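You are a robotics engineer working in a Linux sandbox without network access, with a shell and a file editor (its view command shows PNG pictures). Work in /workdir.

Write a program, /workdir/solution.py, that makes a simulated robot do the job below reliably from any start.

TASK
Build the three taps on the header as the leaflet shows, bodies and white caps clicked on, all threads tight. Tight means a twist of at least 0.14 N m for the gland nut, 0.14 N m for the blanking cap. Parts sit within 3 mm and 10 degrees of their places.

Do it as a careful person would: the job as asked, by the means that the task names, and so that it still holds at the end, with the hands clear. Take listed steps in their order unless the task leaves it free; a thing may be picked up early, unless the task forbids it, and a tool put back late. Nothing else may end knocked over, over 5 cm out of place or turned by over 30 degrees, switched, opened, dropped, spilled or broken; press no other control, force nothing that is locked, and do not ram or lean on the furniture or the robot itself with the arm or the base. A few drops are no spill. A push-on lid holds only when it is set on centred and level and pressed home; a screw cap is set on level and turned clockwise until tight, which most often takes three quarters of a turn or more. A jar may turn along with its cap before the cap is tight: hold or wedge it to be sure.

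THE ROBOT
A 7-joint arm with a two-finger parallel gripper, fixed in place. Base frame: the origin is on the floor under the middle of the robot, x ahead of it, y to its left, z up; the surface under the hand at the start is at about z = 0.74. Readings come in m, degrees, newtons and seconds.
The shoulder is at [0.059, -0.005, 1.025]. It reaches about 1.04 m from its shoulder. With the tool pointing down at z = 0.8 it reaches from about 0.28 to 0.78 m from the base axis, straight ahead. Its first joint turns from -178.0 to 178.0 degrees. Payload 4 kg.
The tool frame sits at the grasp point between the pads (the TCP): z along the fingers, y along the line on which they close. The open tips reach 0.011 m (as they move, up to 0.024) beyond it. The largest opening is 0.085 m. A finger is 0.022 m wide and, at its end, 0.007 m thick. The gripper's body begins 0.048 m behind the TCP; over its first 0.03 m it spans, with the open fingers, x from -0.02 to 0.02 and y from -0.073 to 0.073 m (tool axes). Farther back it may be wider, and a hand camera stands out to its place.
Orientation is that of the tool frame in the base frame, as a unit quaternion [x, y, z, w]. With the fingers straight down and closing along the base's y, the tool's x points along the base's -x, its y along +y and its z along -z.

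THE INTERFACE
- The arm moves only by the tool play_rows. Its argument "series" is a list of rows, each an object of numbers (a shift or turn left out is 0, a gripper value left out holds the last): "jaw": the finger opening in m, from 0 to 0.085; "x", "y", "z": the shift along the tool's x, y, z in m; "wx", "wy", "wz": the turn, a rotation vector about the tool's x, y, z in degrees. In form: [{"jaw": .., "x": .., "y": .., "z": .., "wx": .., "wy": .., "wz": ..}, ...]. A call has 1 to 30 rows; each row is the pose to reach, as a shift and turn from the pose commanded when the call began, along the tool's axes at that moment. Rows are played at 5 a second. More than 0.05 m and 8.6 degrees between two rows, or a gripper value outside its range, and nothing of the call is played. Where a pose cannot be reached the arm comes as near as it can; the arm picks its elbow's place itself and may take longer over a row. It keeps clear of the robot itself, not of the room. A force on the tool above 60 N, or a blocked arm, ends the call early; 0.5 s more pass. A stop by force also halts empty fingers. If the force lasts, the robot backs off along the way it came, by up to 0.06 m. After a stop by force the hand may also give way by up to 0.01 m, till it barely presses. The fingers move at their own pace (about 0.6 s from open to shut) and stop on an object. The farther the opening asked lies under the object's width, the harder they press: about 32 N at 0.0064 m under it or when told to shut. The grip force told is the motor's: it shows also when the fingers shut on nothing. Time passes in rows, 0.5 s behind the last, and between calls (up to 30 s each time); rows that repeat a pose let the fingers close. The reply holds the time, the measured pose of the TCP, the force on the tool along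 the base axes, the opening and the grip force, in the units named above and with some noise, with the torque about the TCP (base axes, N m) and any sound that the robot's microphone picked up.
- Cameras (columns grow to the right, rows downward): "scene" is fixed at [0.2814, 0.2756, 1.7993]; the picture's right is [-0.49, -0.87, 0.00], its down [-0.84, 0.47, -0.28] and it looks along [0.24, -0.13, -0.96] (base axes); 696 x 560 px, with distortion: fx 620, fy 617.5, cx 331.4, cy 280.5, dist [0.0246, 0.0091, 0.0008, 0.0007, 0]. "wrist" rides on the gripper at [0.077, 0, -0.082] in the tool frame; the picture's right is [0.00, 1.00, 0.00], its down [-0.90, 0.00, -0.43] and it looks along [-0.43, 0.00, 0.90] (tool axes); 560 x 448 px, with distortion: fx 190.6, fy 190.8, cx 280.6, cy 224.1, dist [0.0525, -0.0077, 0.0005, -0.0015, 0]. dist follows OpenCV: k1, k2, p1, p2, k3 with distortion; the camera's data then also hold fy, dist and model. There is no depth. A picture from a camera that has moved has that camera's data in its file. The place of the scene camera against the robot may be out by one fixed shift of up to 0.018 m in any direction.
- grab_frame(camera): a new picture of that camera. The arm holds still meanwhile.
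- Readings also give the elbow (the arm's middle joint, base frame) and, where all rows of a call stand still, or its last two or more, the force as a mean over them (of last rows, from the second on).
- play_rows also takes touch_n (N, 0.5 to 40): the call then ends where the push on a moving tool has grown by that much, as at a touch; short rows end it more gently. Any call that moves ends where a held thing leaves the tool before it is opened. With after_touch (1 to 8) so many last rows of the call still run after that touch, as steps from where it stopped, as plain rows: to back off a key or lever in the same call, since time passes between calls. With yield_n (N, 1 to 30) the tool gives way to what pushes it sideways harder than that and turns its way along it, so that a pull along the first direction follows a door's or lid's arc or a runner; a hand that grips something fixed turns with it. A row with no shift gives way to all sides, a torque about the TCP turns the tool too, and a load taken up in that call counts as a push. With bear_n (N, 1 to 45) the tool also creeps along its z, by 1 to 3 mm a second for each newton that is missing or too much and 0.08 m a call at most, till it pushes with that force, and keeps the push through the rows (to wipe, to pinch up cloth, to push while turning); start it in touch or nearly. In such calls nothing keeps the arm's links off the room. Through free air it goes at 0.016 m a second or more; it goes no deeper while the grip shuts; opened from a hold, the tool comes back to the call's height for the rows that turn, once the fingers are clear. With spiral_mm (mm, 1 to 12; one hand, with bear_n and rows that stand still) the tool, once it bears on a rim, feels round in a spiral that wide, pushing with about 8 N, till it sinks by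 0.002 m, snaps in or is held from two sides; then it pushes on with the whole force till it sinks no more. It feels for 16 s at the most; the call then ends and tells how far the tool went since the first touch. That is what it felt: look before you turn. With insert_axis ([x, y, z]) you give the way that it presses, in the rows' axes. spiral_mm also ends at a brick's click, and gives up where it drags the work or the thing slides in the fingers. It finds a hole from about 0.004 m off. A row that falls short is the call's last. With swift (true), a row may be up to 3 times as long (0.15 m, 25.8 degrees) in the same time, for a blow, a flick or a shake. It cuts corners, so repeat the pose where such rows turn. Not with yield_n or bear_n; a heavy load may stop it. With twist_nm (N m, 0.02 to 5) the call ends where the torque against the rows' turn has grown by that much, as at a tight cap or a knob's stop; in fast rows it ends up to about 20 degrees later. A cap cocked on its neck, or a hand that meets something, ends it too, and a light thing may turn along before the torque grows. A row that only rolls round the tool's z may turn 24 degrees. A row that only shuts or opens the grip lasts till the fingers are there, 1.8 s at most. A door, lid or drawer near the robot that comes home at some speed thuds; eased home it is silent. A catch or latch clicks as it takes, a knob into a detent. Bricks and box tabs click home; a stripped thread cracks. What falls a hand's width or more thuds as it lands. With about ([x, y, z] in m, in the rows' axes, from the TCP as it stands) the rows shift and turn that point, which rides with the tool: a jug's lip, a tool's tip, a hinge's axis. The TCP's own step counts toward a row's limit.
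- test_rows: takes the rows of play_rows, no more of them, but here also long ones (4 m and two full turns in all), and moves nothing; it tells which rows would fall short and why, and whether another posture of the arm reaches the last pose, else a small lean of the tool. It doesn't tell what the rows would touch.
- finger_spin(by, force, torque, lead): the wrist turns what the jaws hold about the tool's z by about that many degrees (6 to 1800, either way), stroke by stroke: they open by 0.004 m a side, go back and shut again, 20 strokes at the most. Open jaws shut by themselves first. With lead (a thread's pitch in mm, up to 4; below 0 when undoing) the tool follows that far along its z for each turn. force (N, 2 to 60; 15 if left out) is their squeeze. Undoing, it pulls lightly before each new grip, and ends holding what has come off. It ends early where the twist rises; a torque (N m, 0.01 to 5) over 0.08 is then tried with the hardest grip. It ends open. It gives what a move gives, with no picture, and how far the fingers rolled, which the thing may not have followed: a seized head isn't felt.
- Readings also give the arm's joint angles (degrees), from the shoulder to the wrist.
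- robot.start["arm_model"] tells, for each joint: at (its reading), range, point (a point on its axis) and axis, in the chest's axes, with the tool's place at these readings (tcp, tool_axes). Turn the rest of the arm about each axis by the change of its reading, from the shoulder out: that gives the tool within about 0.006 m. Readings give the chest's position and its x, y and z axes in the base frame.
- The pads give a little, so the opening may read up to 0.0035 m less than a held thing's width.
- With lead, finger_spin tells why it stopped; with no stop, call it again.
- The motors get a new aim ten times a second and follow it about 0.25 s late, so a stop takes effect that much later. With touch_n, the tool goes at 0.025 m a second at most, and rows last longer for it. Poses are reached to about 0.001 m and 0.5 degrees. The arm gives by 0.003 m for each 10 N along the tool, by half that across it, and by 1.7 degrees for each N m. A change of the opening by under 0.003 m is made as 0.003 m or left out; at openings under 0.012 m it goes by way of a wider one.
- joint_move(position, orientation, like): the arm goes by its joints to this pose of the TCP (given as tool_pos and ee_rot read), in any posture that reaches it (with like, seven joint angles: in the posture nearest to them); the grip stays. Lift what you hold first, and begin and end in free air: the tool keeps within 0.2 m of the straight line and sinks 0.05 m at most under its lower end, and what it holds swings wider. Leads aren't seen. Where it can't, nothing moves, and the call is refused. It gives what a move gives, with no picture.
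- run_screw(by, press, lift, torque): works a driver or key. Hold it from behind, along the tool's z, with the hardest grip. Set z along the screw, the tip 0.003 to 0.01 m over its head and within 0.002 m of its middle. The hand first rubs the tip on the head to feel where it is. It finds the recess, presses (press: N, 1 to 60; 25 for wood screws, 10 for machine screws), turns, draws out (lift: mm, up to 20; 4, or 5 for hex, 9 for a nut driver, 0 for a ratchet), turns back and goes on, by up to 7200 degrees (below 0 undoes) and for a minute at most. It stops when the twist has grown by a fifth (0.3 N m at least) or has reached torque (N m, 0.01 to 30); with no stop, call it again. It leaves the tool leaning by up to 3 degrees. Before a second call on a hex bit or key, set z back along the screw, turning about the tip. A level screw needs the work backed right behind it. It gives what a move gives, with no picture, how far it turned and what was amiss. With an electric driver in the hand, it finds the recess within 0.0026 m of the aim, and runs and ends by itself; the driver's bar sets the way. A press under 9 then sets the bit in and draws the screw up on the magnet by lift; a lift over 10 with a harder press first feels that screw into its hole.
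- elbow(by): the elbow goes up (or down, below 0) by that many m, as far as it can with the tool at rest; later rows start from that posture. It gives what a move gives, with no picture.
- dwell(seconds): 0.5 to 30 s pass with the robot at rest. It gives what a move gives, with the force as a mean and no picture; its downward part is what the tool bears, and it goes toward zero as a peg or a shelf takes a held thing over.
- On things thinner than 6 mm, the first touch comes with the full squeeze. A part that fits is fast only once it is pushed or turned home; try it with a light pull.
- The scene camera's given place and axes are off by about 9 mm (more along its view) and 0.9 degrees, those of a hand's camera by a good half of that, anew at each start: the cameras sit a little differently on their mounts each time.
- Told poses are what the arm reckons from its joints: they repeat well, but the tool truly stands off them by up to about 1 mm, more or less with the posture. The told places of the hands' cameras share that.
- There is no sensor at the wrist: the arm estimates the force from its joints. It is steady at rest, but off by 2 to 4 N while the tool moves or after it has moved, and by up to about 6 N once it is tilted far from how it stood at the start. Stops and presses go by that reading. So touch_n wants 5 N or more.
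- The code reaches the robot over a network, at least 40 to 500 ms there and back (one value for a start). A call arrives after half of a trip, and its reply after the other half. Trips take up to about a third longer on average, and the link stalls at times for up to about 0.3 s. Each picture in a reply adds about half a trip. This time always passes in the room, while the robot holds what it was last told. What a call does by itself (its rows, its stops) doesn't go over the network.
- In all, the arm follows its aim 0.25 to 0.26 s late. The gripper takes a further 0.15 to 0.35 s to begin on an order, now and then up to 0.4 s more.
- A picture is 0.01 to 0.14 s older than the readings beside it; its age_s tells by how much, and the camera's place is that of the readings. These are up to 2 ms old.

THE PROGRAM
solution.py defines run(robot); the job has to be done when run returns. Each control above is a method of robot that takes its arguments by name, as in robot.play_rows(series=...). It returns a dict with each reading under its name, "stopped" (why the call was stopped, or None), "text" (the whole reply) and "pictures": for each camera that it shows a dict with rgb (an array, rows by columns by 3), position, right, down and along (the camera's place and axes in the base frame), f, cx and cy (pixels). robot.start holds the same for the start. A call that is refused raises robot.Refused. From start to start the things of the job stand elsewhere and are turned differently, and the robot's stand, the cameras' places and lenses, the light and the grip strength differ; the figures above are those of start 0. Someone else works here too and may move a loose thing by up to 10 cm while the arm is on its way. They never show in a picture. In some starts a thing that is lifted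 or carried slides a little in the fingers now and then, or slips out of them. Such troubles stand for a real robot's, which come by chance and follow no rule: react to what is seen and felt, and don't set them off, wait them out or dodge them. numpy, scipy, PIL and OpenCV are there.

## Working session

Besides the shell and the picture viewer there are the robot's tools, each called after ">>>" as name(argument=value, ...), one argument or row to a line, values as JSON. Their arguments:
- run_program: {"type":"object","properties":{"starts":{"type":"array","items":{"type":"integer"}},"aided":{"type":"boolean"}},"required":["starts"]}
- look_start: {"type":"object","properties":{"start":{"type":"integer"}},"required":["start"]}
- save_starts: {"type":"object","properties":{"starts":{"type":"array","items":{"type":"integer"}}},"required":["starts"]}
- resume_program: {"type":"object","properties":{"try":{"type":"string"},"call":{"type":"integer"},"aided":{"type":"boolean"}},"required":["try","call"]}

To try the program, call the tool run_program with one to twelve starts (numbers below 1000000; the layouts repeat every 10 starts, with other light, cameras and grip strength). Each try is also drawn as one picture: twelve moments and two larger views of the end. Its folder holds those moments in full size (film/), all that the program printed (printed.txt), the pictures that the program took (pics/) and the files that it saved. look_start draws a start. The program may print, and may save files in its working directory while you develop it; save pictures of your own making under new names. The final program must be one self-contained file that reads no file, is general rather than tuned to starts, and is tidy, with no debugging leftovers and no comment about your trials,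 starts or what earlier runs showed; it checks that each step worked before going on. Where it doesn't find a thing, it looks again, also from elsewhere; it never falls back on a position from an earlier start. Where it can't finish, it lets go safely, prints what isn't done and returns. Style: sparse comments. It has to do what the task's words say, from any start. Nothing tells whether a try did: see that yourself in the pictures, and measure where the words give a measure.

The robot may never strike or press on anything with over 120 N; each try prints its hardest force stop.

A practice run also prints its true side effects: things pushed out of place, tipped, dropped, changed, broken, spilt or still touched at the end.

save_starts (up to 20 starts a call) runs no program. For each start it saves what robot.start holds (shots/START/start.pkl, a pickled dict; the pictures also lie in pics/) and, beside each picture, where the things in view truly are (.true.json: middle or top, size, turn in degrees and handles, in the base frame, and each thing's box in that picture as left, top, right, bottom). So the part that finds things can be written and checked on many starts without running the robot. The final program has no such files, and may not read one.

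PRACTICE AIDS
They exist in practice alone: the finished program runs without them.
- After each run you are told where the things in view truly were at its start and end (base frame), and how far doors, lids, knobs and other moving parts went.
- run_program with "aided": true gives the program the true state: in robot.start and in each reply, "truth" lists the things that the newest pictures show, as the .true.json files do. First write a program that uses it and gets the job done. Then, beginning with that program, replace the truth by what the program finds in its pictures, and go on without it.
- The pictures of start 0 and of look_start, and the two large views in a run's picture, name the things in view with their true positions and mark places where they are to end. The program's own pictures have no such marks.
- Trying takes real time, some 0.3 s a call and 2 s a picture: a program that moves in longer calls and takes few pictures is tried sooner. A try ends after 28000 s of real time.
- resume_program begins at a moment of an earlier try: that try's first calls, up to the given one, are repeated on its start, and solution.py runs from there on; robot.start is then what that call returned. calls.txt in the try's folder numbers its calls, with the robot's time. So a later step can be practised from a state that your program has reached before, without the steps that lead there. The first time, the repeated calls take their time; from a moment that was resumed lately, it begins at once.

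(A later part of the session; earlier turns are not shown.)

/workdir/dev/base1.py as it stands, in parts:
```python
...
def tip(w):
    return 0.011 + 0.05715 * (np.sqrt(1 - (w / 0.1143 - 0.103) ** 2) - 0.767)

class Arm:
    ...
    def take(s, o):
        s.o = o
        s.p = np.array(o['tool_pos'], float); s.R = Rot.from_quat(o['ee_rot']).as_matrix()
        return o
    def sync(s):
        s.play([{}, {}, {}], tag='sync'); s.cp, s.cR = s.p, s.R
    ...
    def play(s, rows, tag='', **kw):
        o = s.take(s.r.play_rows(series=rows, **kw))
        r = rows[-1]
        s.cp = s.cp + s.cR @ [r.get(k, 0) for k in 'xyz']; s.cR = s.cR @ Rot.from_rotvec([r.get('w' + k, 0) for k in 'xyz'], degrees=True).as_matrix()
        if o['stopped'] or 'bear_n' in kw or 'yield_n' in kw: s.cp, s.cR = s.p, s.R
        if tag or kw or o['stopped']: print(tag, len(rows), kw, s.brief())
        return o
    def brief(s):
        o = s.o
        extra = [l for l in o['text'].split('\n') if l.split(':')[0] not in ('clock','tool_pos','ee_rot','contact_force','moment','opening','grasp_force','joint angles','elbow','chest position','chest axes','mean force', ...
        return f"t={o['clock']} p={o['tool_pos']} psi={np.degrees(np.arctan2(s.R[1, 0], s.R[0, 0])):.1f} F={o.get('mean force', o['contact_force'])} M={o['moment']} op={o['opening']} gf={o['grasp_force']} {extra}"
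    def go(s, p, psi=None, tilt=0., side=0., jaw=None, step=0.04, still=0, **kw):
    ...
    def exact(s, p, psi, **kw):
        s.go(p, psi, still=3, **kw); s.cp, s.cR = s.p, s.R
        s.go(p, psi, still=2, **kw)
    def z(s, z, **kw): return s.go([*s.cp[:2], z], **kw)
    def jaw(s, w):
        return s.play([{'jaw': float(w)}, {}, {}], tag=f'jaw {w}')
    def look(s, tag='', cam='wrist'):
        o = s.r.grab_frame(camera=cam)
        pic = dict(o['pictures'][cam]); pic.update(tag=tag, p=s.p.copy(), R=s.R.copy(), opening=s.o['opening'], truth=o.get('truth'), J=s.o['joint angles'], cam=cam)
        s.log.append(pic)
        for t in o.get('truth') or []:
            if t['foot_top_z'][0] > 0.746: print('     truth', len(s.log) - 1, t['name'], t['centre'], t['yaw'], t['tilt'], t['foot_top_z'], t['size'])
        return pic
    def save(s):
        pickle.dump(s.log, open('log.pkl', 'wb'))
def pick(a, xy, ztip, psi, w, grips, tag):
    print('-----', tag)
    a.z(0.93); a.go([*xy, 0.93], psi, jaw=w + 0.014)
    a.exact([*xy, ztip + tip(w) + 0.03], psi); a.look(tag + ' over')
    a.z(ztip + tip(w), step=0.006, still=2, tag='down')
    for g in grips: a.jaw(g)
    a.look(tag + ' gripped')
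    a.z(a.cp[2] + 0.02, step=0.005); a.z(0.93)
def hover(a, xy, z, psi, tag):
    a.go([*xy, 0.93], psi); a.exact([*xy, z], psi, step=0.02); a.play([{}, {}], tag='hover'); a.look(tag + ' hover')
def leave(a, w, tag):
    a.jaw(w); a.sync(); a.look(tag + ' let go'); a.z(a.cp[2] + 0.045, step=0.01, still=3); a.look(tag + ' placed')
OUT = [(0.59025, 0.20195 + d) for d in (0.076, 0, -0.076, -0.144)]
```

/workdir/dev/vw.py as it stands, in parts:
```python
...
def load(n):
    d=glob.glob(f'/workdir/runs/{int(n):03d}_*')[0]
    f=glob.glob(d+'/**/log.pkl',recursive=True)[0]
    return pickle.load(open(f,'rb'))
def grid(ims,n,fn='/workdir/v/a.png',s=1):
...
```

View /workdir/v/a.png

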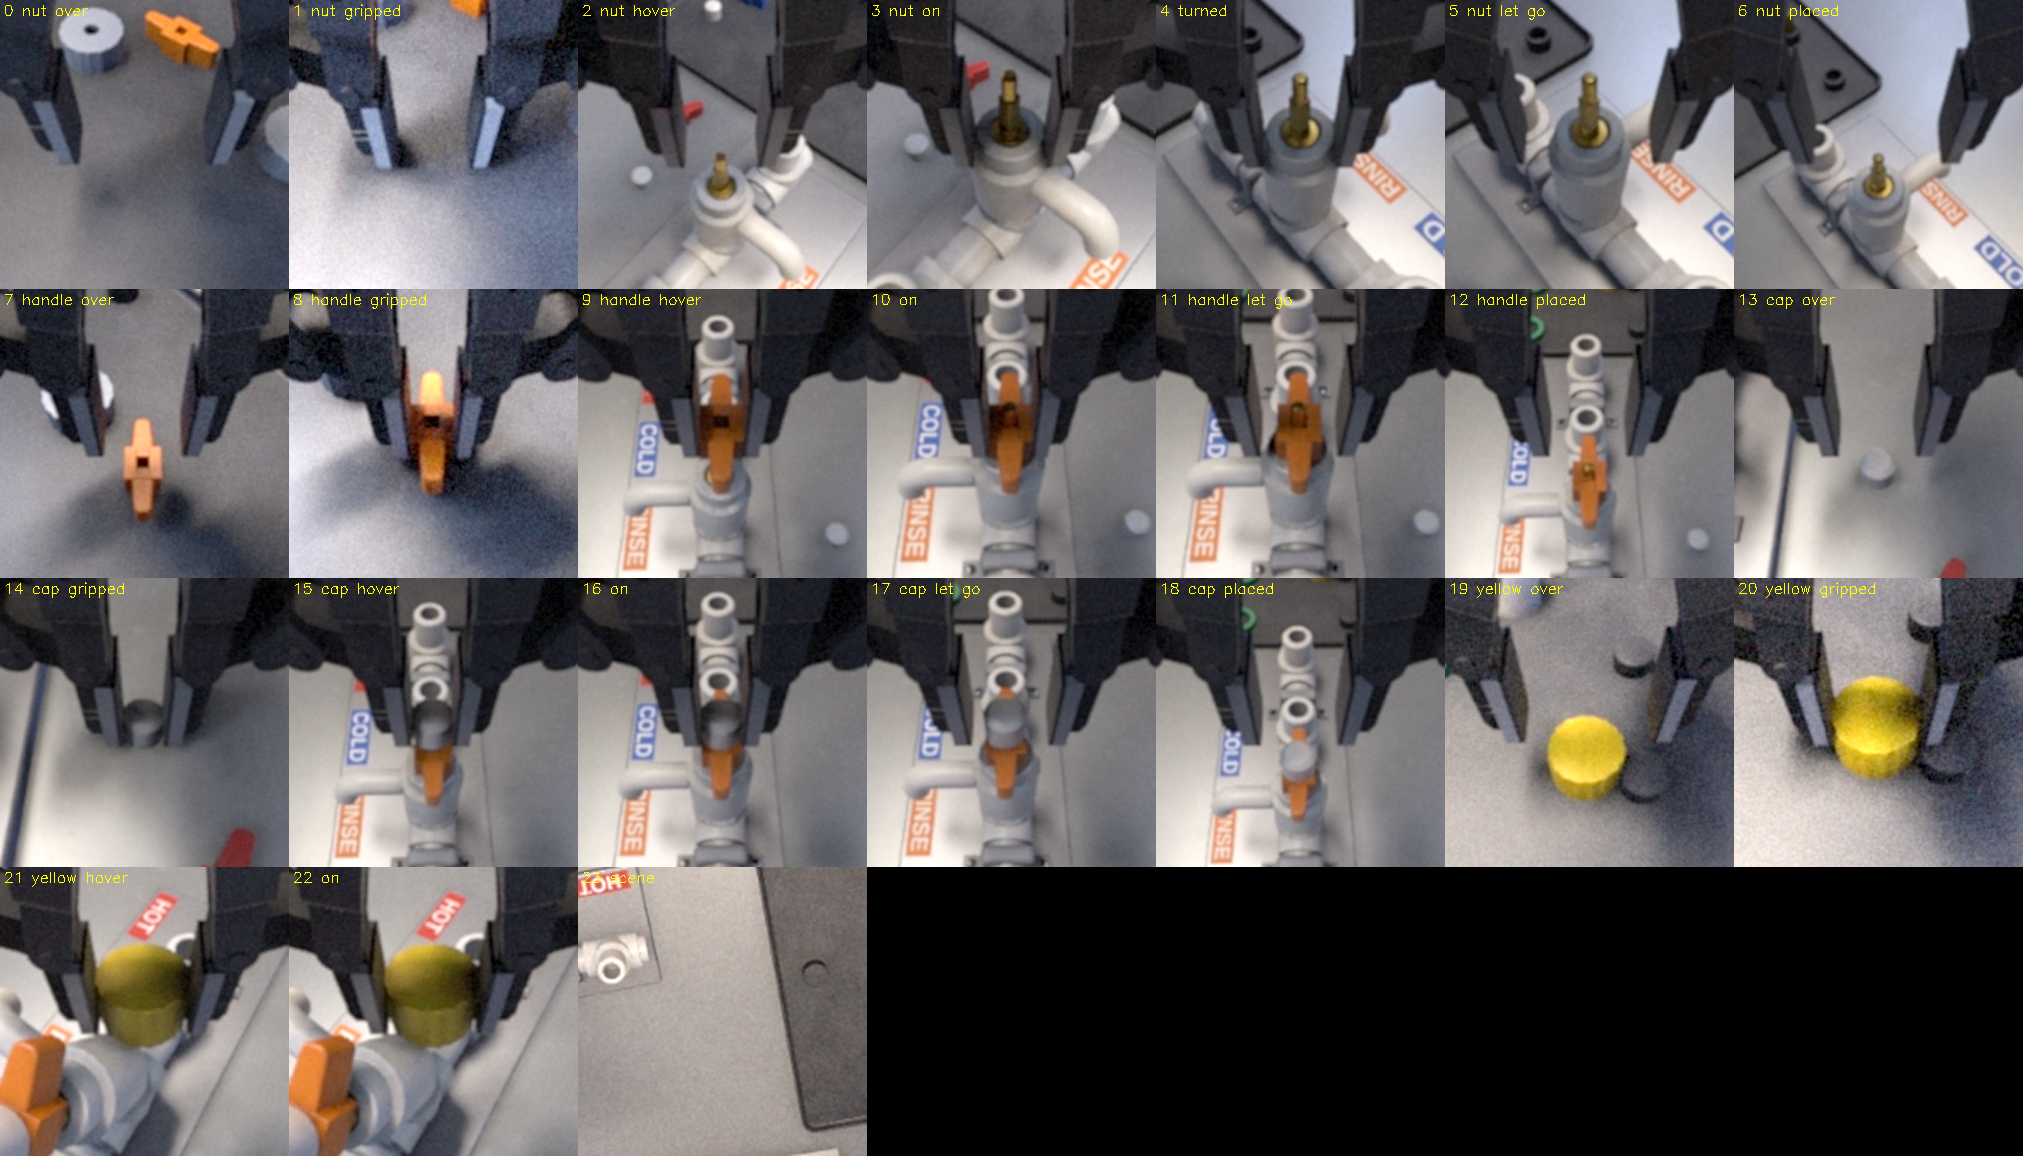

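```bash
cd /workdir; python3 - <<'EOF'
s=open('dev/base1.py').read()
s=s.replace("        if tag or kw or","        if np.linalg.norm(s.cp - s.p) > 0.003: print('SHORT', s.cp, s.brief()); s.cp, s.cR = s.p, s.R\n        if tag or kw or")
s=s.replace("if t['foot_top_z'][0] > 0.746: print","if t['foot_top_z'][0] > 0.746 or 'header' in t['name']: print")
open('dev/base1.py','w').write(s)
EOF
cat > dev/e7.py <<'EOF'
def run(robot):
    a = Arm(robot)
    try:
        O = OUT[2]
        a.z(0.93); a.go([0.69414, -0.18115, 0.93], -90, jaw=0.05); a.exact([0.69414, -0.18115, 0.8], -90)
        T = [t['centre'] for t in a.look()['truth'] if 'nut' in t['name']]; print(T)
        P = min(T, key=lambda c: np.hypot(c[0] - .617, c[1] + .2))
        pick(a, (P[0] + .0001, P[1] - .0001), 0.7444 + 0.003, -90, 0.036, (0.033, 0.029), 'nut')
        hover(a, O, 0.875 + 0.003 + tip(0.036), 130, 'nut')
        a.z(0.83 + tip(0.036), step=0.002, touch_n=6); a.sync(); a.look('nut on')
        a.play([{}] * 5, bear_n=6)
        for k in range(4):
            for i in range(8):
                o = a.play([{'wz': 3.0 * j} for j in range(1, 11)], bear_n=5, twist_nm=0.35)
                if o['stopped']: break
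            a.look('turned')
            if o['stopped']: break
            a.jaw(0.046); a.sync(); a.go([*O, a.cp[2]], 130, still=2); a.jaw(0.028)
        a.sync()
        for i in range(10):
            o = a.play([{'wz': 1.0}, {'wz': 2.0}, {'wz': 2.0}, {'wz': 2.0}], tag='more')
            if i % 3 == 0: a.look('more')
        leave(a, 0.05, 'nut')
    finally:
        a.save()
EOF
cat dev/base1.py dev/e7.py > solution.py
cat > dev/pr <<'EOF'
#!/bin/sh
sed "s/the commanded pose now lies on the row's line, as far along as the tool got//; s/the commanded pose is now the measured one//" /workdir/runs/$1*/printed.txt | cut -c1-${2:-330}
EOF
chmod +x dev/pr
```

```text
(no output)
```

>>> resume_program(
  try="007_start1",
  call=75,
  aided=true,
)

```text
start 1: the program ran to its end; ended at 332 s after 103 calls; force stops 0; side effects: none; picture: runs/010_start1/film.png
truly, at the start (base frame, m): tap header middle [0.575, 0.17, 0.775], turned -90.0 degrees; outlet seal middle [0.525, 0.532, 0.748], turned -90.0 degrees; tap spindle middle [0.52, -0.03, 0.772], turned -90.0 degrees; red wing handle middle [0.701, 0.056, 0.747], turned 64.0 degrees; outlet seal middle [0.525, 0.452, 0.748], turned -90.0 degrees; tap spindle middle [0.52, -0.11, 0.772], turned -90.0 degrees; blue wing handle middle [0.757, -0.122, 0.751], turned 173.0 degrees; outlet seal middle [0.525, 0.372, 0.748], turned -90.0 degrees; tap spindle middle [0.52, -0.19, 0.772], turned -90.0 degrees; orange wing handle middle [0.639, -0.106, 0.751], turned 142.0 degrees; tap body middle [0.557, 0.603, 0.769], turned -129.0 degrees; gland nut middle [0.617, -0.2, 0.752], turned 177.0 degrees; handle cap middle [0.769, 0.015, 0.747], turned 23.0 degrees; tap body middle [0.722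, 0.564, 0.769], turned -7.0 degrees; gland nut middle [0.694, -0.181, 0.752], turned -142.0 degrees; handle cap middle [0.77, -0.074, 0.751], turned 62.0 degrees
truly, at the end (base frame, m): tap header middle [0.575, 0.17, 0.775], turned -90.0 degrees; outlet seal middle [0.525, 0.532, 0.748], turned -90.0 degrees; tap spindle middle [0.59, 0.126, 0.843], turned -90.0 degrees; red wing handle middle [0.701, 0.056, 0.747], turned 64.0 degrees; outlet seal middle [0.525, 0.452, 0.748], turned -90.0 degrees; tap spindle middle [0.52, -0.11, 0.772], turned -90.0 degrees; blue wing handle middle [0.757, -0.122, 0.751], turned 173.0 degrees; outlet seal middle [0.524, 0.372, 0.748], turned -90.0 degrees; tap spindle middle [0.52, -0.19, 0.772], turned -90.0 degrees; orange wing handle middle [0.639, -0.106, 0.751], turned 142.0 degrees; tap body middle [0.557, 0.603, 0.769], turned -129.0 degrees; gland nut middle [0.59, 0.126, 0.842], turned 140.0 degrees; tap body middle [0.722, 0.564, 0.769], turned -7.0 degrees; gland nut middle [0.608, -0.136, 0.752], turned -144.0 degrees; handle cap middle [0.77, -0.074, 0.751], turned 62.0 degrees; tap body middle [0.569, 0.126, 0.819], turned -89.0 degrees
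35, 0.077, 0.05]
     truth 10 tap header leaflet [0.939, 0.154, 0.873] -91.0 0 [0.74, 1.005] [0.42, 0.193, 0.265]
more 4 {} t=317.8 p=[0.5904, 0.1258, 0.8531] psi=120.0 F=[-0.98, 0.32, 2.0] M=[-0.03, -0.01, -0.19] op=0.0368 gf=39.7 []
more 4 {} t=319.4 p=[0.5904, 0.1258, 0.8531] psi=118.2 F=[-0.29, 1.51, 1.8] M=[-0.19, 0.08, -0.14] op=0.0368 gf=39.4 []
more 4 {} t=320.9 p=[0.5904, 0.1258, 0.8531] psi=116.1 F=[-0.46, 1.28, 1.6] M=[-0.1, 0.04, -0.06] op=0.0368 gf=39.6 []
     truth 11 tap header [0.575, 0.17, 0.775] -90.0 0 [0.74, 0.81] [0.29, 0.12, 0.07]
     truth 11 tap spindle [0.59, 0.126, 0.843] -90.0 0 [0.814, 0.871] [0.014, 0.014, 0.057]
     truth 11 gland nut [0.59, 0.126, 0.842] 146.0 0 [0.834, 0.85] [0.035, 0.037, 0.016]
     truth 11 tap body [0.569, 0.126, 0.819] -89.0 0 [0.794, 0.844] [0.035, 0.077, 0.05]
more 4 {} t=322.6 p=[0.5904, 0.1258, 0.8531] psi=114.1 F=[-0.82, -0.79, -0.11] M=[0.11, 0.04, -0.11] op=0.0368 gf=39.0 []
more 4 {} t=324.2 p=[0.5904, 0.1258, 0.8531] psi=112.2 F=[-0.62, -0.18, 0.63] M=[-0.03, 0.06, -0.02] op=0.0368 gf=39.0 []
more 4 {} t=325.7 p=[0.5904, 0.1258, 0.8531] psi=110.0 F=[-0.7, 0.37, 1.13] M=[0.08, 0.13, 0.05] op=0.0368 gf=39.6 []
     truth 12 tap header [0.575, 0.17, 0.775] -90.0 0 [0.74, 0.81] [0.29, 0.12, 0.07]
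     truth 12 tap spindle [0.59, 0.126, 0.843] -90.0 0 [0.814, 0.871] [0.014, 0.014, 0.057]
     truth 12 gland nut [0.59, 0.126, 0.842] 140.0 0 [0.834, 0.85] [0.035, 0.037, 0.016]
     truth 12 tap body [0.569, 0.126, 0.819] -89.0 0 [0.794, 0.844] [0.035, 0.077, 0.05]
jaw 0.05 3 {} t=327.8 p=[0.5904, 0.1258, 0.8531] psi=110.0 F=[-0.69, 0.16, 1.06] M=[0.11, 0.16, 0.04] op=0.0504 gf=0.1 []
sync 3 {} t=329.1 p=[0.5904, 0.1258, 0.8531] psi=110.0 F=[-0.7, 0.11, 1.06] M=[0.08, 0.15, 0.03] op=0.0504 gf=0.0 []
     truth 13 tap header [0.575, 0.17, 0.775] -90.0 0 [0.74, 0.81] [0.29, 0.12, 0.07]
     truth 13 tap spindle [0.59, 0.126, 0.843] -90.0 0 [0.814, 0.871] [0.014, 0.014, 0.057]
     truth 13 gland nut [0.59, 0.126, 0.842] 140.0 0 [0.834, 0.85] [0.035, 0.037, 0.016]
     truth 13 tap body [0.569, 0.126, 0.819] -89.0 0 [0.794, 0.844] [0.035, 0.077, 0.05]
     truth 14 tap header [0.575, 0.17, 0.775] -90.0 0 [0.74, 0.81] [0.29, 0.12, 0.07]
     truth 14 tap spindle [0.59, 0.126, 0.843] -90.0 0 [0.814, 0.871] [0.014, 0.014, 0.057]
     truth 14 gland nut [0.59, 0.126, 0.842] 140.0 0 [0.834, 0.85] [0.035, 0.037, 0.016]
     truth 14 tap body [0.569, 0.126, 0.819] -89.0 0 [0.794, 0.844] [0.035, 0.077, 0.05]
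```

```bash
cd /workdir; dev/pr 010 | head -n -20
```

```text
     truth 0 tap header [0.575, 0.17, 0.775] -90.0 0 [0.74, 0.81] [0.29, 0.12, 0.07]
     truth 0 tap spindle [0.59, 0.126, 0.843] -90.0 0 [0.814, 0.871] [0.014, 0.014, 0.057]
     truth 0 tap body [0.569, 0.126, 0.819] -89.0 0 [0.794, 0.844] [0.035, 0.077, 0.05]
[[0.617, -0.2, 0.752], [0.608, -0.136, 0.752], [0.793, -0.167, 0.752]]
----- nut
     truth 1 tap header [0.575, 0.17, 0.775] -90.0 0 [0.74, 0.81] [0.29, 0.12, 0.07]
     truth 1 tap spindle [0.59, 0.126, 0.843] -90.0 0 [0.814, 0.871] [0.014, 0.014, 0.057]
     truth 1 tap body [0.569, 0.126, 0.819] -89.0 0 [0.794, 0.844] [0.035, 0.077, 0.05]
down 8 {} t=134.5 p=[0.6172, -0.2004, 0.771] psi=-90.0 F=[-1.44, 0.67, 1.0] M=[-0.02, -0.16, 0.21] op=0.0501 gf=0.0 []
jaw 0.033 3 {} t=136.3 p=[0.6173, -0.2004, 0.7712] psi=-90.0 F=[-1.41, 0.72, 1.27] M=[-0.03, -0.15, 0.22] op=0.0356 gf=9.6 []
jaw 0.029 3 {} t=138.3 p=[0.6172, -0.2004, 0.7712] psi=-90.1 F=[-1.34, 0.72, 1.25] M=[-0.02, -0.15, 0.21] op=0.0356 gf=23.6 []
     truth 2 tap header [0.575, 0.17, 0.775] -90.0 0 [0.74, 0.81] [0.29, 0.12, 0.07]
     truth 2 tap spindle [0.59, 0.126, 0.843] -90.0 0 [0.814, 0.871] [0.014, 0.014, 0.057]
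     truth 2 tap body [0.569, 0.126, 0.819] -89.0 0 [0.794, 0.844] [0.035, 0.077, 0.05]
hover 2 {} t=153.1 p=[0.5894, 0.1258, 0.9015] psi=129.9 F=[1.55, -0.67, 0.56] M=[0.09, 0.51, 0.02] op=0.0356 gf=24.2 []
     truth 3 tap header [0.575, 0.17, 0.775] -90.0 0 [0.74, 0.81] [0.29, 0.12, 0.07]
     truth 3 tap spindle [0.59, 0.126, 0.843] -90.0 0 [0.814, 0.871] [0.014, 0.014, 0.057]
     truth 3 gland nut [0.59, 0.125, 0.882] 37.0 0 [0.874, 0.89] [0.035, 0.037, 0.016]
     truth 3 tap body [0.569, 0.126, 0.819] -89.0 0 [0.794, 0.844] [0.035, 0.077, 0.05]
 20 {'touch_n': 6} t=158.3 p=[0.59, 0.1264, 0.8667] psi=129.9 F=[-0.1, -1.4, 0.1] M=[0.29, 0.17, 0.03] op=0.0352 gf=23.2 ["stopped in row 20: the force on the tool changed by as much as was asked; "]
sync 3 {} t=159.6 p=[0.59, 0.1263, 0.8668] psi=129.9 F=[-0.1, -1.36, 0.03] M=[0.27, 0.18, 0.01] op=0.0352 gf=22.9 []
     truth 4 tap header [0.575, 0.17, 0.775] -90.0 0 [0.74, 0.81] [0.29, 0.12, 0.07]
     truth 4 tap spindle [0.59, 0.126, 0.843] -90.0 0 [0.814, 0.871] [0.014, 0.014, 0.057]
     truth 4 gland nut [0.59, 0.126, 0.847] 39.0 0 [0.839, 0.855] [0.035, 0.037, 0.016]
     truth 4 tap body [0.569, 0.126, 0.819] -89.0 0 [0.794, 0.844] [0.035, 0.077, 0.05]
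 5 {'bear_n': 6} t=161.6 p=[0.5901, 0.1264, 0.8668] psi=129.9 F=[-1.67, -2.05, 5.29] M=[0.25, 0.2, 0.02] op=0.0352 gf=22.9 []
 10 {'bear_n': 5, 'twist_nm': 0.35} t=164.3 p=[0.5902, 0.1264, 0.8666] psi=100.2 F=[-1.8, -1.3, 5.7] M=[0.15, -0.06, 0.02] op=0.0352 gf=23.1 []
 10 {'bear_n': 5, 'twist_nm': 0.35} t=167.0 p=[0.5904, 0.1264, 0.8664] psi=70.4 F=[-1.2, 1.1, 5.6] M=[0.13, 0.09, -0.05] op=0.0352 gf=23.3 []
 10 {'bear_n': 5, 'twist_nm': 0.35} t=170.1 p=[0.5905, 0.1263, 0.8662] psi=40.2 F=[2.7, 0.0, 3.5] M=[0.21, 0.37, 0.03] op=0.0352 gf=23.4 []
 10 {'bear_n': 5, 'twist_nm': 0.35} t=172.8 p=[0.5905, 0.1261, 0.866] psi=10.4 F=[0.2, 0.5, 4.1] M=[0.14, 0.11, 0.0] op=0.0352 gf=22.8 []
 10 {'bear_n': 5, 'twist_nm': 0.35} t=175.9 p=[0.5905, 0.1259, 0.8658] psi=-19.6 F=[1.5, -1.7, 4.8] M=[0.29, 0.19, 0.09] op=0.0352 gf=23.1 []
 10 {'bear_n': 5, 'twist_nm': 0.35} t=178.6 p=[0.5903, 0.1257, 0.8656] psi=-49.8 F=[1.1, -1.5, 6.1] M=[0.33, 0.12, -0.03] op=0.0352 gf=22.6 []
 10 {'bear_n': 5, 'twist_nm': 0.35} t=181.7 p=[0.5904, 0.1255, 0.8655] psi=-79.7 F=[-0.4, -1.0, 2.0] M=[0.31, 0.07, -0.09] op=0.0352 gf=23.3 []
 10 {'bear_n': 5, 'twist_nm': 0.35} t=184.6 p=[0.5901, 0.1255, 0.8653] psi=-110.0 F=[1.0, -1.5, 3.8] M=[0.3, 0.35, 0.0] op=0.0352 gf=23.2 []
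     truth 5 tap header [0.575, 0.17, 0.775] -90.0 0 [0.74, 0.81] [0.29, 0.12, 0.07]
     truth 5 tap spindle [0.59, 0.126, 0.843] -90.0 0 [0.814, 0.871] [0.014, 0.014, 0.057]
     truth 5 gland nut [0.59, 0.126, 0.846] 160.0 0 [0.838, 0.854] [0.035, 0.037, 0.016]
     truth 5 tap body [0.569, 0.126, 0.819] -89.0 0 [0.794, 0.844] [0.035, 0.077, 0.05]
jaw 0.046 3 {} t=187.1 p=[0.5901, 0.1256, 0.8653] psi=-110.0 F=[1.45, -1.45, -0.41] M=[0.34, 0.33, -0.03] op=0.0456 gf=0.1 []
sync 3 {} t=188.4 p=[0.5901, 0.1255, 0.8653] psi=-110.0 F=[1.24, -1.45, -0.57] M=[0.33, 0.29, -0.02] op=0.0456 gf=0.0 []
jaw 0.028 3 {} t=198.3 p=[0.5901, 0.1261, 0.8635] psi=130.2 F=[-0.4, 0.61, 1.14] M=[0.01, 0.12, -0.14] op=0.0368 gf=32.1 []
 10 {'bear_n': 5, 'twist_nm': 0.35} t=201.4 p=[0.5903, 0.1263, 0.8633] psi=100.4 F=[-1.8, 0.0, 6.1] M=[0.02, 0.2, -0.07] op=0.0368 gf=32.7 []
 10 {'bear_n': 5, 'twist_nm': 0.35} t=204.1 p=[0.5905, 0.1262, 0.8631] psi=70.4 F=[1.7, -1.0, 4.8] M=[0.25, 0.5, -0.02] op=0.0368 gf=32.3 []
 10 {'bear_n': 5, 'twist_nm': 0.35} t=206.8 p=[0.5906, 0.1262, 0.863] psi=40.5 F=[-1.2, -0.3, 5.4] M=[-0.15, 0.17, -0.02] op=0.0368 gf=32.2 []
 10 {'bear_n': 5, 'twist_nm': 0.35} t=209.9 p=[0.5907, 0.126, 0.8628] psi=10.1 F=[0.0, 1.3, 4.9] M=[-0.04, 0.16, -0.08] op=0.0368 gf=32.5 []
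 10 {'bear_n': 5, 'twist_nm': 0.35} t=213.4 p=[0.5907, 0.1258, 0.8626] psi=-19.7 F=[-2.5, -0.7, 6.0] M=[0.05, 0.01, 0.08] op=0.0368 gf=32.4 []
 10 {'bear_n': 5, 'twist_nm': 0.35} t=216.1 p=[0.5903, 0.126, 0.8625] psi=-49.8 F=[-1.5, 0.0, 4.5] M=[-0.02, 0.07, -0.1] op=0.0368 gf=32.8 []
 10 {'bear_n': 5, 'twist_nm': 0.35} t=218.8 p=[0.5901, 0.126, 0.8623] psi=-79.7 F=[-1.0, -1.1, 5.6] M=[0.28, 0.39, -0.06] op=0.0368 gf=32.3 []
 10 {'bear_n': 5, 'twist_nm': 0.35} t=221.5 p=[0.59, 0.1261, 0.8621] psi=-109.8 F=[-2.2, -2.5, 3.0] M=[0.28, -0.05, -0.03] op=0.0368 gf=32.2 []
     truth 6 tap header [0.575, 0.17, 0.775] -90.0 0 [0.74, 0.81] [0.29, 0.12, 0.07]
     truth 6 tap spindle [0.59, 0.126, 0.843] -90.0 0 [0.814, 0.871] [0.014, 0.014, 0.057]
     truth 6 gland nut [0.59, 0.126, 0.845] -81.0 0 [0.837, 0.853] [0.035, 0.037, 0.016]
     truth 6 tap body [0.569, 0.126, 0.819] -89.0 0 [0.794, 0.844] [0.035, 0.077, 0.05]
jaw 0.046 3 {} t=223.9 p=[0.5899, 0.126, 0.8621] psi=-109.8 F=[-0.52, -1.2, -0.86] M=[0.26, -0.06, -0.06] op=0.0456 gf=0.0 []
sync 3 {} t=225.2 p=[0.59, 0.126, 0.8621] psi=-109.8 F=[-0.51, -1.21, -0.92] M=[0.28, -0.07, -0.06] op=0.0456 gf=0.0 []
jaw 0.028 3 {} t=234.5 p=[0.5906, 0.126, 0.8596] psi=130.1 F=[-0.67, -1.12, 2.34] M=[0.04, 0.25, -0.05] op=0.0368 gf=32.0 []
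 10 {'bear_n': 5, 'twist_nm': 0.35} t=237.2 p=[0.5905, 0.126, 0.8594] psi=100.1 F=[-2.3, 1.0, 5.3] M=[-0.25, 0.06, -0.06] op=0.0368 gf=32.9 []
 10 {'bear_n': 5, 'twist_nm': 0.35} t=239.9 p=[0.5905, 0.126, 0.8592] psi=70.0 F=[-3.1, -1.5, 3.9] M=[0.2, -0.15, -0.13] op=0.0368 gf=32.4 []
 10 {'bear_n': 5, 'twist_nm': 0.35} t=243.0 p=[0.5904, 0.126, 0.8591] psi=40.0 F=[-1.6, -0.1, 4.1] M=[0.12, 0.23, 0.02] op=0.0368 gf=32.3 []
 10 {'bear_n': 5, 'twist_nm': 0.35} t=245.7 p=[0.5904, 0.1261, 0.8589] psi=9.9 F=[-1.4, -1.2, 4.9] M=[0.09, 0.34, 0.08] op=0.0368 gf=32.4 []
 10 {'bear_n': 5, 'twist_nm': 0.35} t=248.4 p=[0.5903, 0.1262, 0.8588] psi=-19.9 F=[-1.5, -1.0, 4.5] M=[0.16, 0.14, 0.05] op=0.0368 gf=32.1 []
 10 {'bear_n': 5, 'twist_nm': 0.35} t=251.1 p=[0.5903, 0.1262, 0.8587] psi=-49.8 F=[-1.3, -0.5, 4.8] M=[0.23, 0.34, 0.0] op=0.0368 gf=32.7 []
 10 {'bear_n': 5, 'twist_nm': 0.35} t=254.0 p=[0.5902, 0.1261, 0.8586] psi=-80.2 F=[-1.1, 0.2, 5.6] M=[0.0, 0.23, 0.01] op=0.0368 gf=32.1 []
 10 {'bear_n': 5, 'twist_nm': 0.35} t=257.1 p=[0.5902, 0.1262, 0.8584] psi=-110.0 F=[-2.5, -1.0, 6.8] M=[0.17, 0.19, -0.06] op=0.0368 gf=31.6 []
     truth 7 tap header [0.575, 0.17, 0.775] -90.0 0 [0.74, 0.81] [0.29, 0.12, 0.07]
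     truth 7 tap spindle [0.59, 0.126, 0.843] -90.0 0 [0.814, 0.871] [0.014, 0.014, 0.057]
     truth 7 gland nut [0.59, 0.126, 0.843] 40.0 0 [0.835, 0.851] [0.035, 0.037, 0.016]
     truth 7 tap body [0.569, 0.126, 0.819] -89.0 0 [0.794, 0.844] [0.035, 0.077, 0.05]
jaw 0.046 3 {} t=259.5 p=[0.5902, 0.1262, 0.8584] psi=-109.8 F=[-0.52, -0.39, 1.35] M=[0.19, 0.12, -0.08] op=0.046 gf=0.0 []
sync 3 {} t=260.8 p=[0.5902, 0.1262, 0.8584] psi=-109.8 F=[-0.51, -0.34, 1.24] M=[0.21, 0.14, -0.08] op=0.046 gf=0.0 []
jaw 0.028 3 {} t=270.5 p=[0.5904, 0.126, 0.8561] psi=129.4 F=[0.52, 0.58, 0.31] M=[0.04, 0.25, -0.16] op=0.0352 gf=31.0 []
 10 {'bear_n': 5, 'twist_nm': 0.35} t=274.0 p=[0.5904, 0.126, 0.8559] psi=100.1 F=[0.6, 0.6, 4.9] M=[-0.16, 0.56, 0.09] op=0.0352 gf=31.8 []
 10 {'bear_n': 5, 'twist_nm': 0.35} t=276.7 p=[0.5904, 0.1261, 0.8558] psi=70.0 F=[-0.3, 0.7, 5.5] M=[0.0, 0.38, -0.03] op=0.0352 gf=30.9 []
 10 {'bear_n': 5, 'twist_nm': 0.35} t=279.4 p=[0.5905, 0.1261, 0.8555] psi=39.9 F=[-1.8, -0.1, 6.1] M=[0.13, 0.24, 0.03] op=0.0352 gf=31.0 []
 10 {'bear_n': 5, 'twist_nm': 0.35} t=282.5 p=[0.5905, 0.1261, 0.8553] psi=9.6 F=[-1.0, 0.0, 6.6] M=[0.16, 0.35, 0.07] op=0.0352 gf=31.6 []
 10 {'bear_n': 5, 'twist_nm': 0.35} t=285.2 p=[0.5906, 0.126, 0.855] psi=-20.0 F=[-2.7, 0.0, 5.4] M=[0.21, -0.19, -0.12] op=0.0352 gf=31.2 []
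 10 {'bear_n': 5, 'twist_nm': 0.35} t=288.8 p=[0.5905, 0.1259, 0.8548] psi=-50.2 F=[-1.2, -0.6, 6.2] M=[0.21, 0.18, -0.07] op=0.0352 gf=30.9 []
 10 {'bear_n': 5, 'twist_nm': 0.35} t=291.4 p=[0.5904, 0.1259, 0.8546] psi=-80.3 F=[-0.7, -1.8, 3.2] M=[0.33, 0.14, -0.09] op=0.0352 gf=31.5 []
 10 {'bear_n': 5, 'twist_nm': 0.35} t=294.5 p=[0.5901, 0.126, 0.8543] psi=-110.2 F=[-0.9, -0.2, 5.4] M=[0.17, 0.23, 0.08] op=0.0352 gf=31.2 []
     truth 8 tap header [0.575, 0.17, 0.775] -90.0 0 [0.74, 0.81] [0.29, 0.12, 0.07]
     truth 8 tap spindle [0.59, 0.126, 0.843] -90.0 0 [0.814, 0.871] [0.014, 0.014, 0.057]
     truth 8 gland nut [0.59, 0.126, 0.842] 160.0 0 [0.834, 0.85] [0.035, 0.037, 0.016]
     truth 8 tap body [0.569, 0.126, 0.819] -89.0 0 [0.794, 0.844] [0.035, 0.077, 0.05]
jaw 0.046 3 {} t=296.8 p=[0.5901, 0.126, 0.8544] psi=-110.2 F=[0.74, -0.39, 0.87] M=[0.15, 0.3, 0.11] op=0.0464 gf=0.0 []
sync 3 {} t=298.1 p=[0.5901, 0.1259, 0.8544] psi=-110.2 F=[0.81, -0.39, 0.74] M=[0.13, 0.3, 0.11] op=0.0464 gf=0.1 []
jaw 0.028 3 {} t=308.3 p=[0.5905, 0.1259, 0.8532] psi=129.9 F=[0.63, 0.67, 1.62] M=[-0.05, 0.38, 0.06] op=0.0368 gf=39.2 []
sync 3 {} t=309.6 p=[0.5905, 0.1259, 0.8532] psi=129.9 F=[0.87, 0.85, 1.43] M=[-0.03, 0.36, 0.06] op=0.0368 gf=39.1 []
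more 4 {} t=311.1 p=[0.5905, 0.1258, 0.8532] psi=128.2 F=[-0.13, 0.1, 1.6] M=[-0.01, 0.19, -0.07] op=0.0368 gf=38.9 []
     truth 9 tap header [0.575, 0.17, 0.775] -90.0 0 [0.74, 0.81] [0.29, 0.12, 0.07]
     truth 9 tap spindle [0.59, 0.126, 0.843] -90.0 0 [0.814, 0.871] [0.014, 0.014, 0.057]
     truth 9 gland nut [0.59, 0.126, 0.842] 158.0 0 [0.834, 0.85] [0.035, 0.037, 0.016]
     truth 9 tap body [0.569, 0.126, 0.819] -89.0 0 [0.794, 0.844] [0.035, 0.077, 0.05]
more 4 {} t=312.9 p=[0.5905, 0.1258, 0.8531] psi=126.3 F=[-0.15, 0.02, 1.3] M=[-0.05, 0.15, -0.07] op=0.0368 gf=38.9 []
more 4 {} t=314.4 p=[0.5905, 0.1258, 0.8531] psi=123.9 F=[-1.3, 0.78, 0.51] M=[0.09, 0.03, -0.03] op=0.0368 gf=38.9 []
more 4 {} t=315.9 p=[0.5905, 0.1258, 0.8531] psi=122.1 F=[-1.69, 1.19, 0.4] M=[-0.02, -0.06, -0.1] op=0.0368 gf=39.3 []
     truth 10 tap header [0.575, 0.17, 0.775] -90.0 0 [0.74, 0.81] [0.29, 0.12, 0.07]
     truth 10 tap spindle [0.59, 0.126, 0.843] -90.0 0 [0.814, 0.871] [0.014, 0.014, 0.057]
     truth 10 gland nut [0.59, 0.126, 0.842] 152.0 0 [0.834, 0.85] [0.035, 0.037, 0.016]
     truth 10 tap body [0.569, 0.126, 0.819] -89.0 0 [0.794, 0.844] [0.035, 0.077, 0.05]
     truth 10 tap header leaflet [0.939, 0.154, 0.873] -91.0 0 [0.74, 1.005] [0.42, 0.193, 0.265]
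more 4 {} t=317.8 p=[0.5904, 0.1258, 0.8531] psi=120.0 F=[-0.98, 0.32, 2.0] M=[-0.03, -0.01, -0.19] op=0.0368 gf=39.7 []
more 4 {} t=319.4 p=[0.5904, 0.1258, 0.8531] psi=118.2 F=[-0.29, 1.51, 1.8] M=[-0.19, 0.08, -0.14] op=0.0368 gf=39.4 []
more 4 {} t=320.9 p=[0.5904, 0.1258, 0.8531] psi=116.1 F=[-0.46, 1.28, 1.6] M=[-0.1, 0.04, -0.06] op=0.0368 gf=39.6 []
     truth 11 tap header [0.575, 0.17, 0.775] -90.0 0 [0.74, 0.81] [0.29, 0.12, 0.07]
```

```bash
cd /workdir; grep -E " (308.3|309.6|325.7) s" runs/010*/calls.txt; cd dev; python3 -c "
from vw import *
for n in (7,9):
  for p in load(n):
    if 'let go' in p['tag'] or 'placed' in p['tag']: print(p['tag'],p['p'])"; cd ..
python3 - <<'EOF'
s=open('dev/base1.py').read()
a=s.index("        for t in o.get('truth') or []:"); b=s.index("        return pic")
s=s[:a]+"        print('   T', len(s.log) - 1, [(t['name'][-6:], t['centre'], t['yaw'], t['tilt']) for t in o.get('truth') or [] if t['foot_top_z'][0] > 0.746 or t['name'] == 'tap header'])\n"+s[b:]
open('dev/base1.py','w').write(s)
EOF
cat > dev/e8.py <<'EOF'
def run(robot):
    a = Arm(robot)
    try:
        O = OUT[2]
        a.jaw(0.046)
        a.exact([*O, 0.8605], 100)
        for k in range(2):
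            o = a.take(robot.finger_spin(by=720, force=30, torque=0.25, lead=2.0)); print('SPIN', a.brief()); a.sync(); a.look('spun')
        a.exact([*O, 0.859], 100); a.jaw(0.0)
        for i in range(7):
            o = a.play([{'wz': 1.0}, {'wz': 2.0}, {'wz': 3.0}, {'wz': 3.0}, {'wz': 3.0}], tag='more')
            if i % 2 == 0: a.look('more')
        leave(a, 0.05, 'nut')
    finally:
        a.save(); print('\n' * 2500)
EOF
cat dev/base1.py dev/e8.py > solution.py
```

```text
158 308.3 s play_rows
159 309.6 s play_rows
172 325.7 s play_rows
seal let go [0.5909 0.126  0.8097]
seal placed [0.5913 0.1255 0.8547]
body let go [0.59   0.126  0.8562]
body placed [0.5897 0.1264 0.8809]
spindle let go [0.5904 0.1256 0.8738]
spindle placed [0.5907 0.1256 0.9188]
nut let go [0.5907 0.1258 0.8561]
nut placed [0.5909 0.1256 0.9005]
handle let go [0.5908 0.1258 0.8754]
handle placed [0.5904 0.1255 0.9202]
cap let go [0.5919 0.1261 0.8902]
cap placed [0.5905 0.1263 0.9234]
```

>>> resume_program(
  try="010_start1",
  call=159,
  aided=true,
)

```text
start 1: the program ran to its end; ended at 375 s after 29 calls; force stops 0; side effects: none; picture: runs/011_start1/film.png
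truly, at the start (base frame, m): tap header middle [0.575, 0.17, 0.775], turned -90.0 degrees; outlet seal middle [0.525, 0.532, 0.748], turned -90.0 degrees; tap spindle middle [0.52, -0.03, 0.772], turned -90.0 degrees; red wing handle middle [0.701, 0.056, 0.747], turned 64.0 degrees; outlet seal middle [0.525, 0.452, 0.748], turned -90.0 degrees; tap spindle middle [0.52, -0.11, 0.772], turned -90.0 degrees; blue wing handle middle [0.757, -0.122, 0.751], turned 173.0 degrees; outlet seal middle [0.525, 0.372, 0.748], turned -90.0 degrees; tap spindle middle [0.52, -0.19, 0.772], turned -90.0 degrees; orange wing handle middle [0.639, -0.106, 0.751], turned 142.0 degrees; tap body middle [0.557, 0.603, 0.769], turned -129.0 degrees; gland nut middle [0.617, -0.2, 0.752], turned 177.0 degrees; handle cap middle [0.769, 0.015, 0.747], turned 23.0 degrees; tap body middle [0.722, 0.564, 0.769], turned -7.0 degrees; gland nut middle [0.694, -0.181, 0.752], turned -142.0 degrees; handle cap middle [0.77, -0.074, 0.751], turned 62.0 degrees
truly, at the end (base frame, m): tap header middle [0.575, 0.17, 0.775], turned -90.0 degrees; outlet seal middle [0.525, 0.532, 0.748], turned -90.0 degrees; tap spindle middle [0.59, 0.126, 0.843], turned -90.0 degrees; red wing handle middle [0.701, 0.056, 0.747], turned 64.0 degrees; outlet seal middle [0.525, 0.452, 0.748], turned -90.0 degrees; tap spindle middle [0.52, -0.11, 0.772], turned -90.0 degrees; outlet seal middle [0.524, 0.372, 0.748], turned -90.0 degrees; tap spindle middle [0.52, -0.19, 0.772], turned -90.0 degrees; orange wing handle middle [0.639, -0.106, 0.751], turned 142.0 degrees; tap body middle [0.557, 0.603, 0.769], turned -129.0 degrees; gland nut middle [0.59, 0.126, 0.841], turned 37.0 degrees; handle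 cap middle [0.769, 0.015, 0.747], turned 23.0 degrees; tap body middle [0.722, 0.564, 0.769], turned -7.0 degrees; gland nut middle [0.608, -0.136, 0.752], turned -144.0 degrees; handle cap middle [0.77, -0.074, 0.751], turned 62.0 degrees; tap body middle [0.569, 0.126, 0.819], turned -89.0 degrees
```

```bash
cd /workdir; dev/pr 011 600 | grep .
```

```text
jaw 0.046 3 {} t=312.5 p=[0.5905, 0.1259, 0.853] psi=129.9 F=[0.99, 0.94, 1.39] M=[-0.04, 0.36, 0.06] op=0.0464 gf=0.1 []
SPIN t=333.5 p=[0.5902, 0.1262, 0.8596] psi=34.2 F=[0.51, -0.58, -0.41] M=[0.24, 0.32, -0.17] op=0.054 gf=0.0 ['fingers rolled: 120.0', 'strokes: 3', 'stopped: the twist at the wrist rose to the torque asked for']
sync 3 {} t=334.8 p=[0.5903, 0.1262, 0.8597] psi=34.2 F=[0.69, -0.5, -0.51] M=[0.23, 0.33, -0.16] op=0.054 gf=0.1 []
   T 0 [('header', [0.575, 0.17, 0.775], -90.0, 0), ('pindle', [0.59, 0.126, 0.843], -90.0, 0), ('nd nut', [0.59, 0.126, 0.841], 39.0, 0), ('p body', [0.569, 0.126, 0.819], -89.0, 0)]
SPIN t=348.3 p=[0.5902, 0.1262, 0.8598] psi=21.6 F=[-0.02, 1.37, -0.08] M=[0.05, 0.1, -0.12] op=0.0543 gf=0.0 ['fingers rolled: 2.0', 'strokes: 2', 'stopped: the twist at the wrist rose to the torque asked for']
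sync 3 {} t=349.6 p=[0.5903, 0.1262, 0.8599] psi=21.6 F=[0.07, 1.47, -0.04] M=[0.06, 0.1, -0.11] op=0.0543 gf=0.1 []
   T 1 [('header', [0.575, 0.17, 0.775], -90.0, 0), ('pindle', [0.59, 0.126, 0.843], -90.0, 0), ('nd nut', [0.59, 0.126, 0.841], 38.0, 0), ('p body', [0.569, 0.126, 0.819], -89.0, 0)]
jaw 0.0 3 {} t=356.2 p=[0.5903, 0.1258, 0.8589] psi=99.8 F=[0.1, -0.44, 0.98] M=[0.02, 0.42, -0.09] op=0.0364 gf=39.1 []
more 5 {} t=357.9 p=[0.5904, 0.1255, 0.8589] psi=97.1 F=[0.66, -0.62, 0.43] M=[0.17, 0.38, 0.17] op=0.036 gf=40.0 []
   T 2 [('header', [0.575, 0.17, 0.775], -90.0, 0), ('pindle', [0.59, 0.126, 0.843], -90.0, 0), ('nd nut', [0.59, 0.126, 0.841], 38.0, 0), ('p body', [0.569, 0.126, 0.819], -89.0, 0)]
more 5 {} t=359.9 p=[0.5904, 0.1254, 0.859] psi=94.0 F=[0.26, -1.29, 1.09] M=[0.16, 0.46, 0.13] op=0.0356 gf=39.8 []
more 5 {} t=361.6 p=[0.5903, 0.1258, 0.859] psi=91.6 F=[0.8, -0.94, -0.45] M=[0.35, 0.36, 0.58] op=0.0352 gf=39.5 []
   T 3 [('header', [0.575, 0.17, 0.775], -90.0, 0), ('pindle', [0.59, 0.126, 0.843], -90.0, 0), ('nd nut', [0.59, 0.126, 0.841], 37.0, 0), ('p body', [0.569, 0.126, 0.819], -89.0, 0)]
more 5 {} t=363.6 p=[0.5903, 0.1263, 0.859] psi=89.6 F=[0.49, 0.56, 1.54] M=[0.22, 0.13, 0.95] op=0.0352 gf=39.8 []
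more 5 {} t=365.3 p=[0.5903, 0.126, 0.8589] psi=86.5 F=[-0.28, -1.34, 1.63] M=[0.42, 0.05, 0.79] op=0.036 gf=39.0 []
   T 4 [('header', [0.575, 0.17, 0.775], -90.0, 0), ('pindle', [0.59, 0.126, 0.843], -90.0, 0), ('nd nut', [0.59, 0.126, 0.841], 37.0, 0), ('p body', [0.569, 0.126, 0.819], -90.0, 0)]
more 5 {} t=367.4 p=[0.5903, 0.126, 0.8588] psi=83.4 F=[-0.38, -0.18, 1.19] M=[0.12, 0.03, 0.73] op=0.0364 gf=39.7 []
more 5 {} t=369.1 p=[0.5903, 0.1258, 0.8587] psi=79.9 F=[-1.03, -0.12, 1.3] M=[0.03, 0.11, 0.65] op=0.0368 gf=39.8 []
   T 5 [('header', [0.575, 0.17, 0.775], -90.0, 0), ('pindle', [0.59, 0.126, 0.843], -90.0, 0), ('nd nut', [0.59, 0.126, 0.841], 37.0, 0), ('p body', [0.569, 0.126, 0.819], -90.0, 0)]
jaw 0.05 3 {} t=371.1 p=[0.5903, 0.1258, 0.8588] psi=78.9 F=[-1.07, 0.22, 0.48] M=[-0.02, 0.12, 0.11] op=0.0497 gf=0.0 []
sync 3 {} t=372.4 p=[0.5903, 0.1258, 0.8587] psi=78.9 F=[-1.1, 0.42, 0.24] M=[-0.01, 0.11, 0.12] op=0.0497 gf=0.1 []
   T 6 [('header', [0.575, 0.17, 0.775], -90.0, 0), ('pindle', [0.59, 0.126, 0.843], -90.0, 0), ('nd nut', [0.59, 0.126, 0.841], 37.0, 0), ('p body', [0.569, 0.126, 0.819], -89.0, 0)]
   T 7 [('header', [0.575, 0.17, 0.775], -90.0, 0), ('pindle', [0.59, 0.126, 0.843], -90.0, 0), ('nd nut', [0.59, 0.126, 0.841], 37.0, 0), ('p body', [0.569, 0.126, 0.819], -89.0, 0)]
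```

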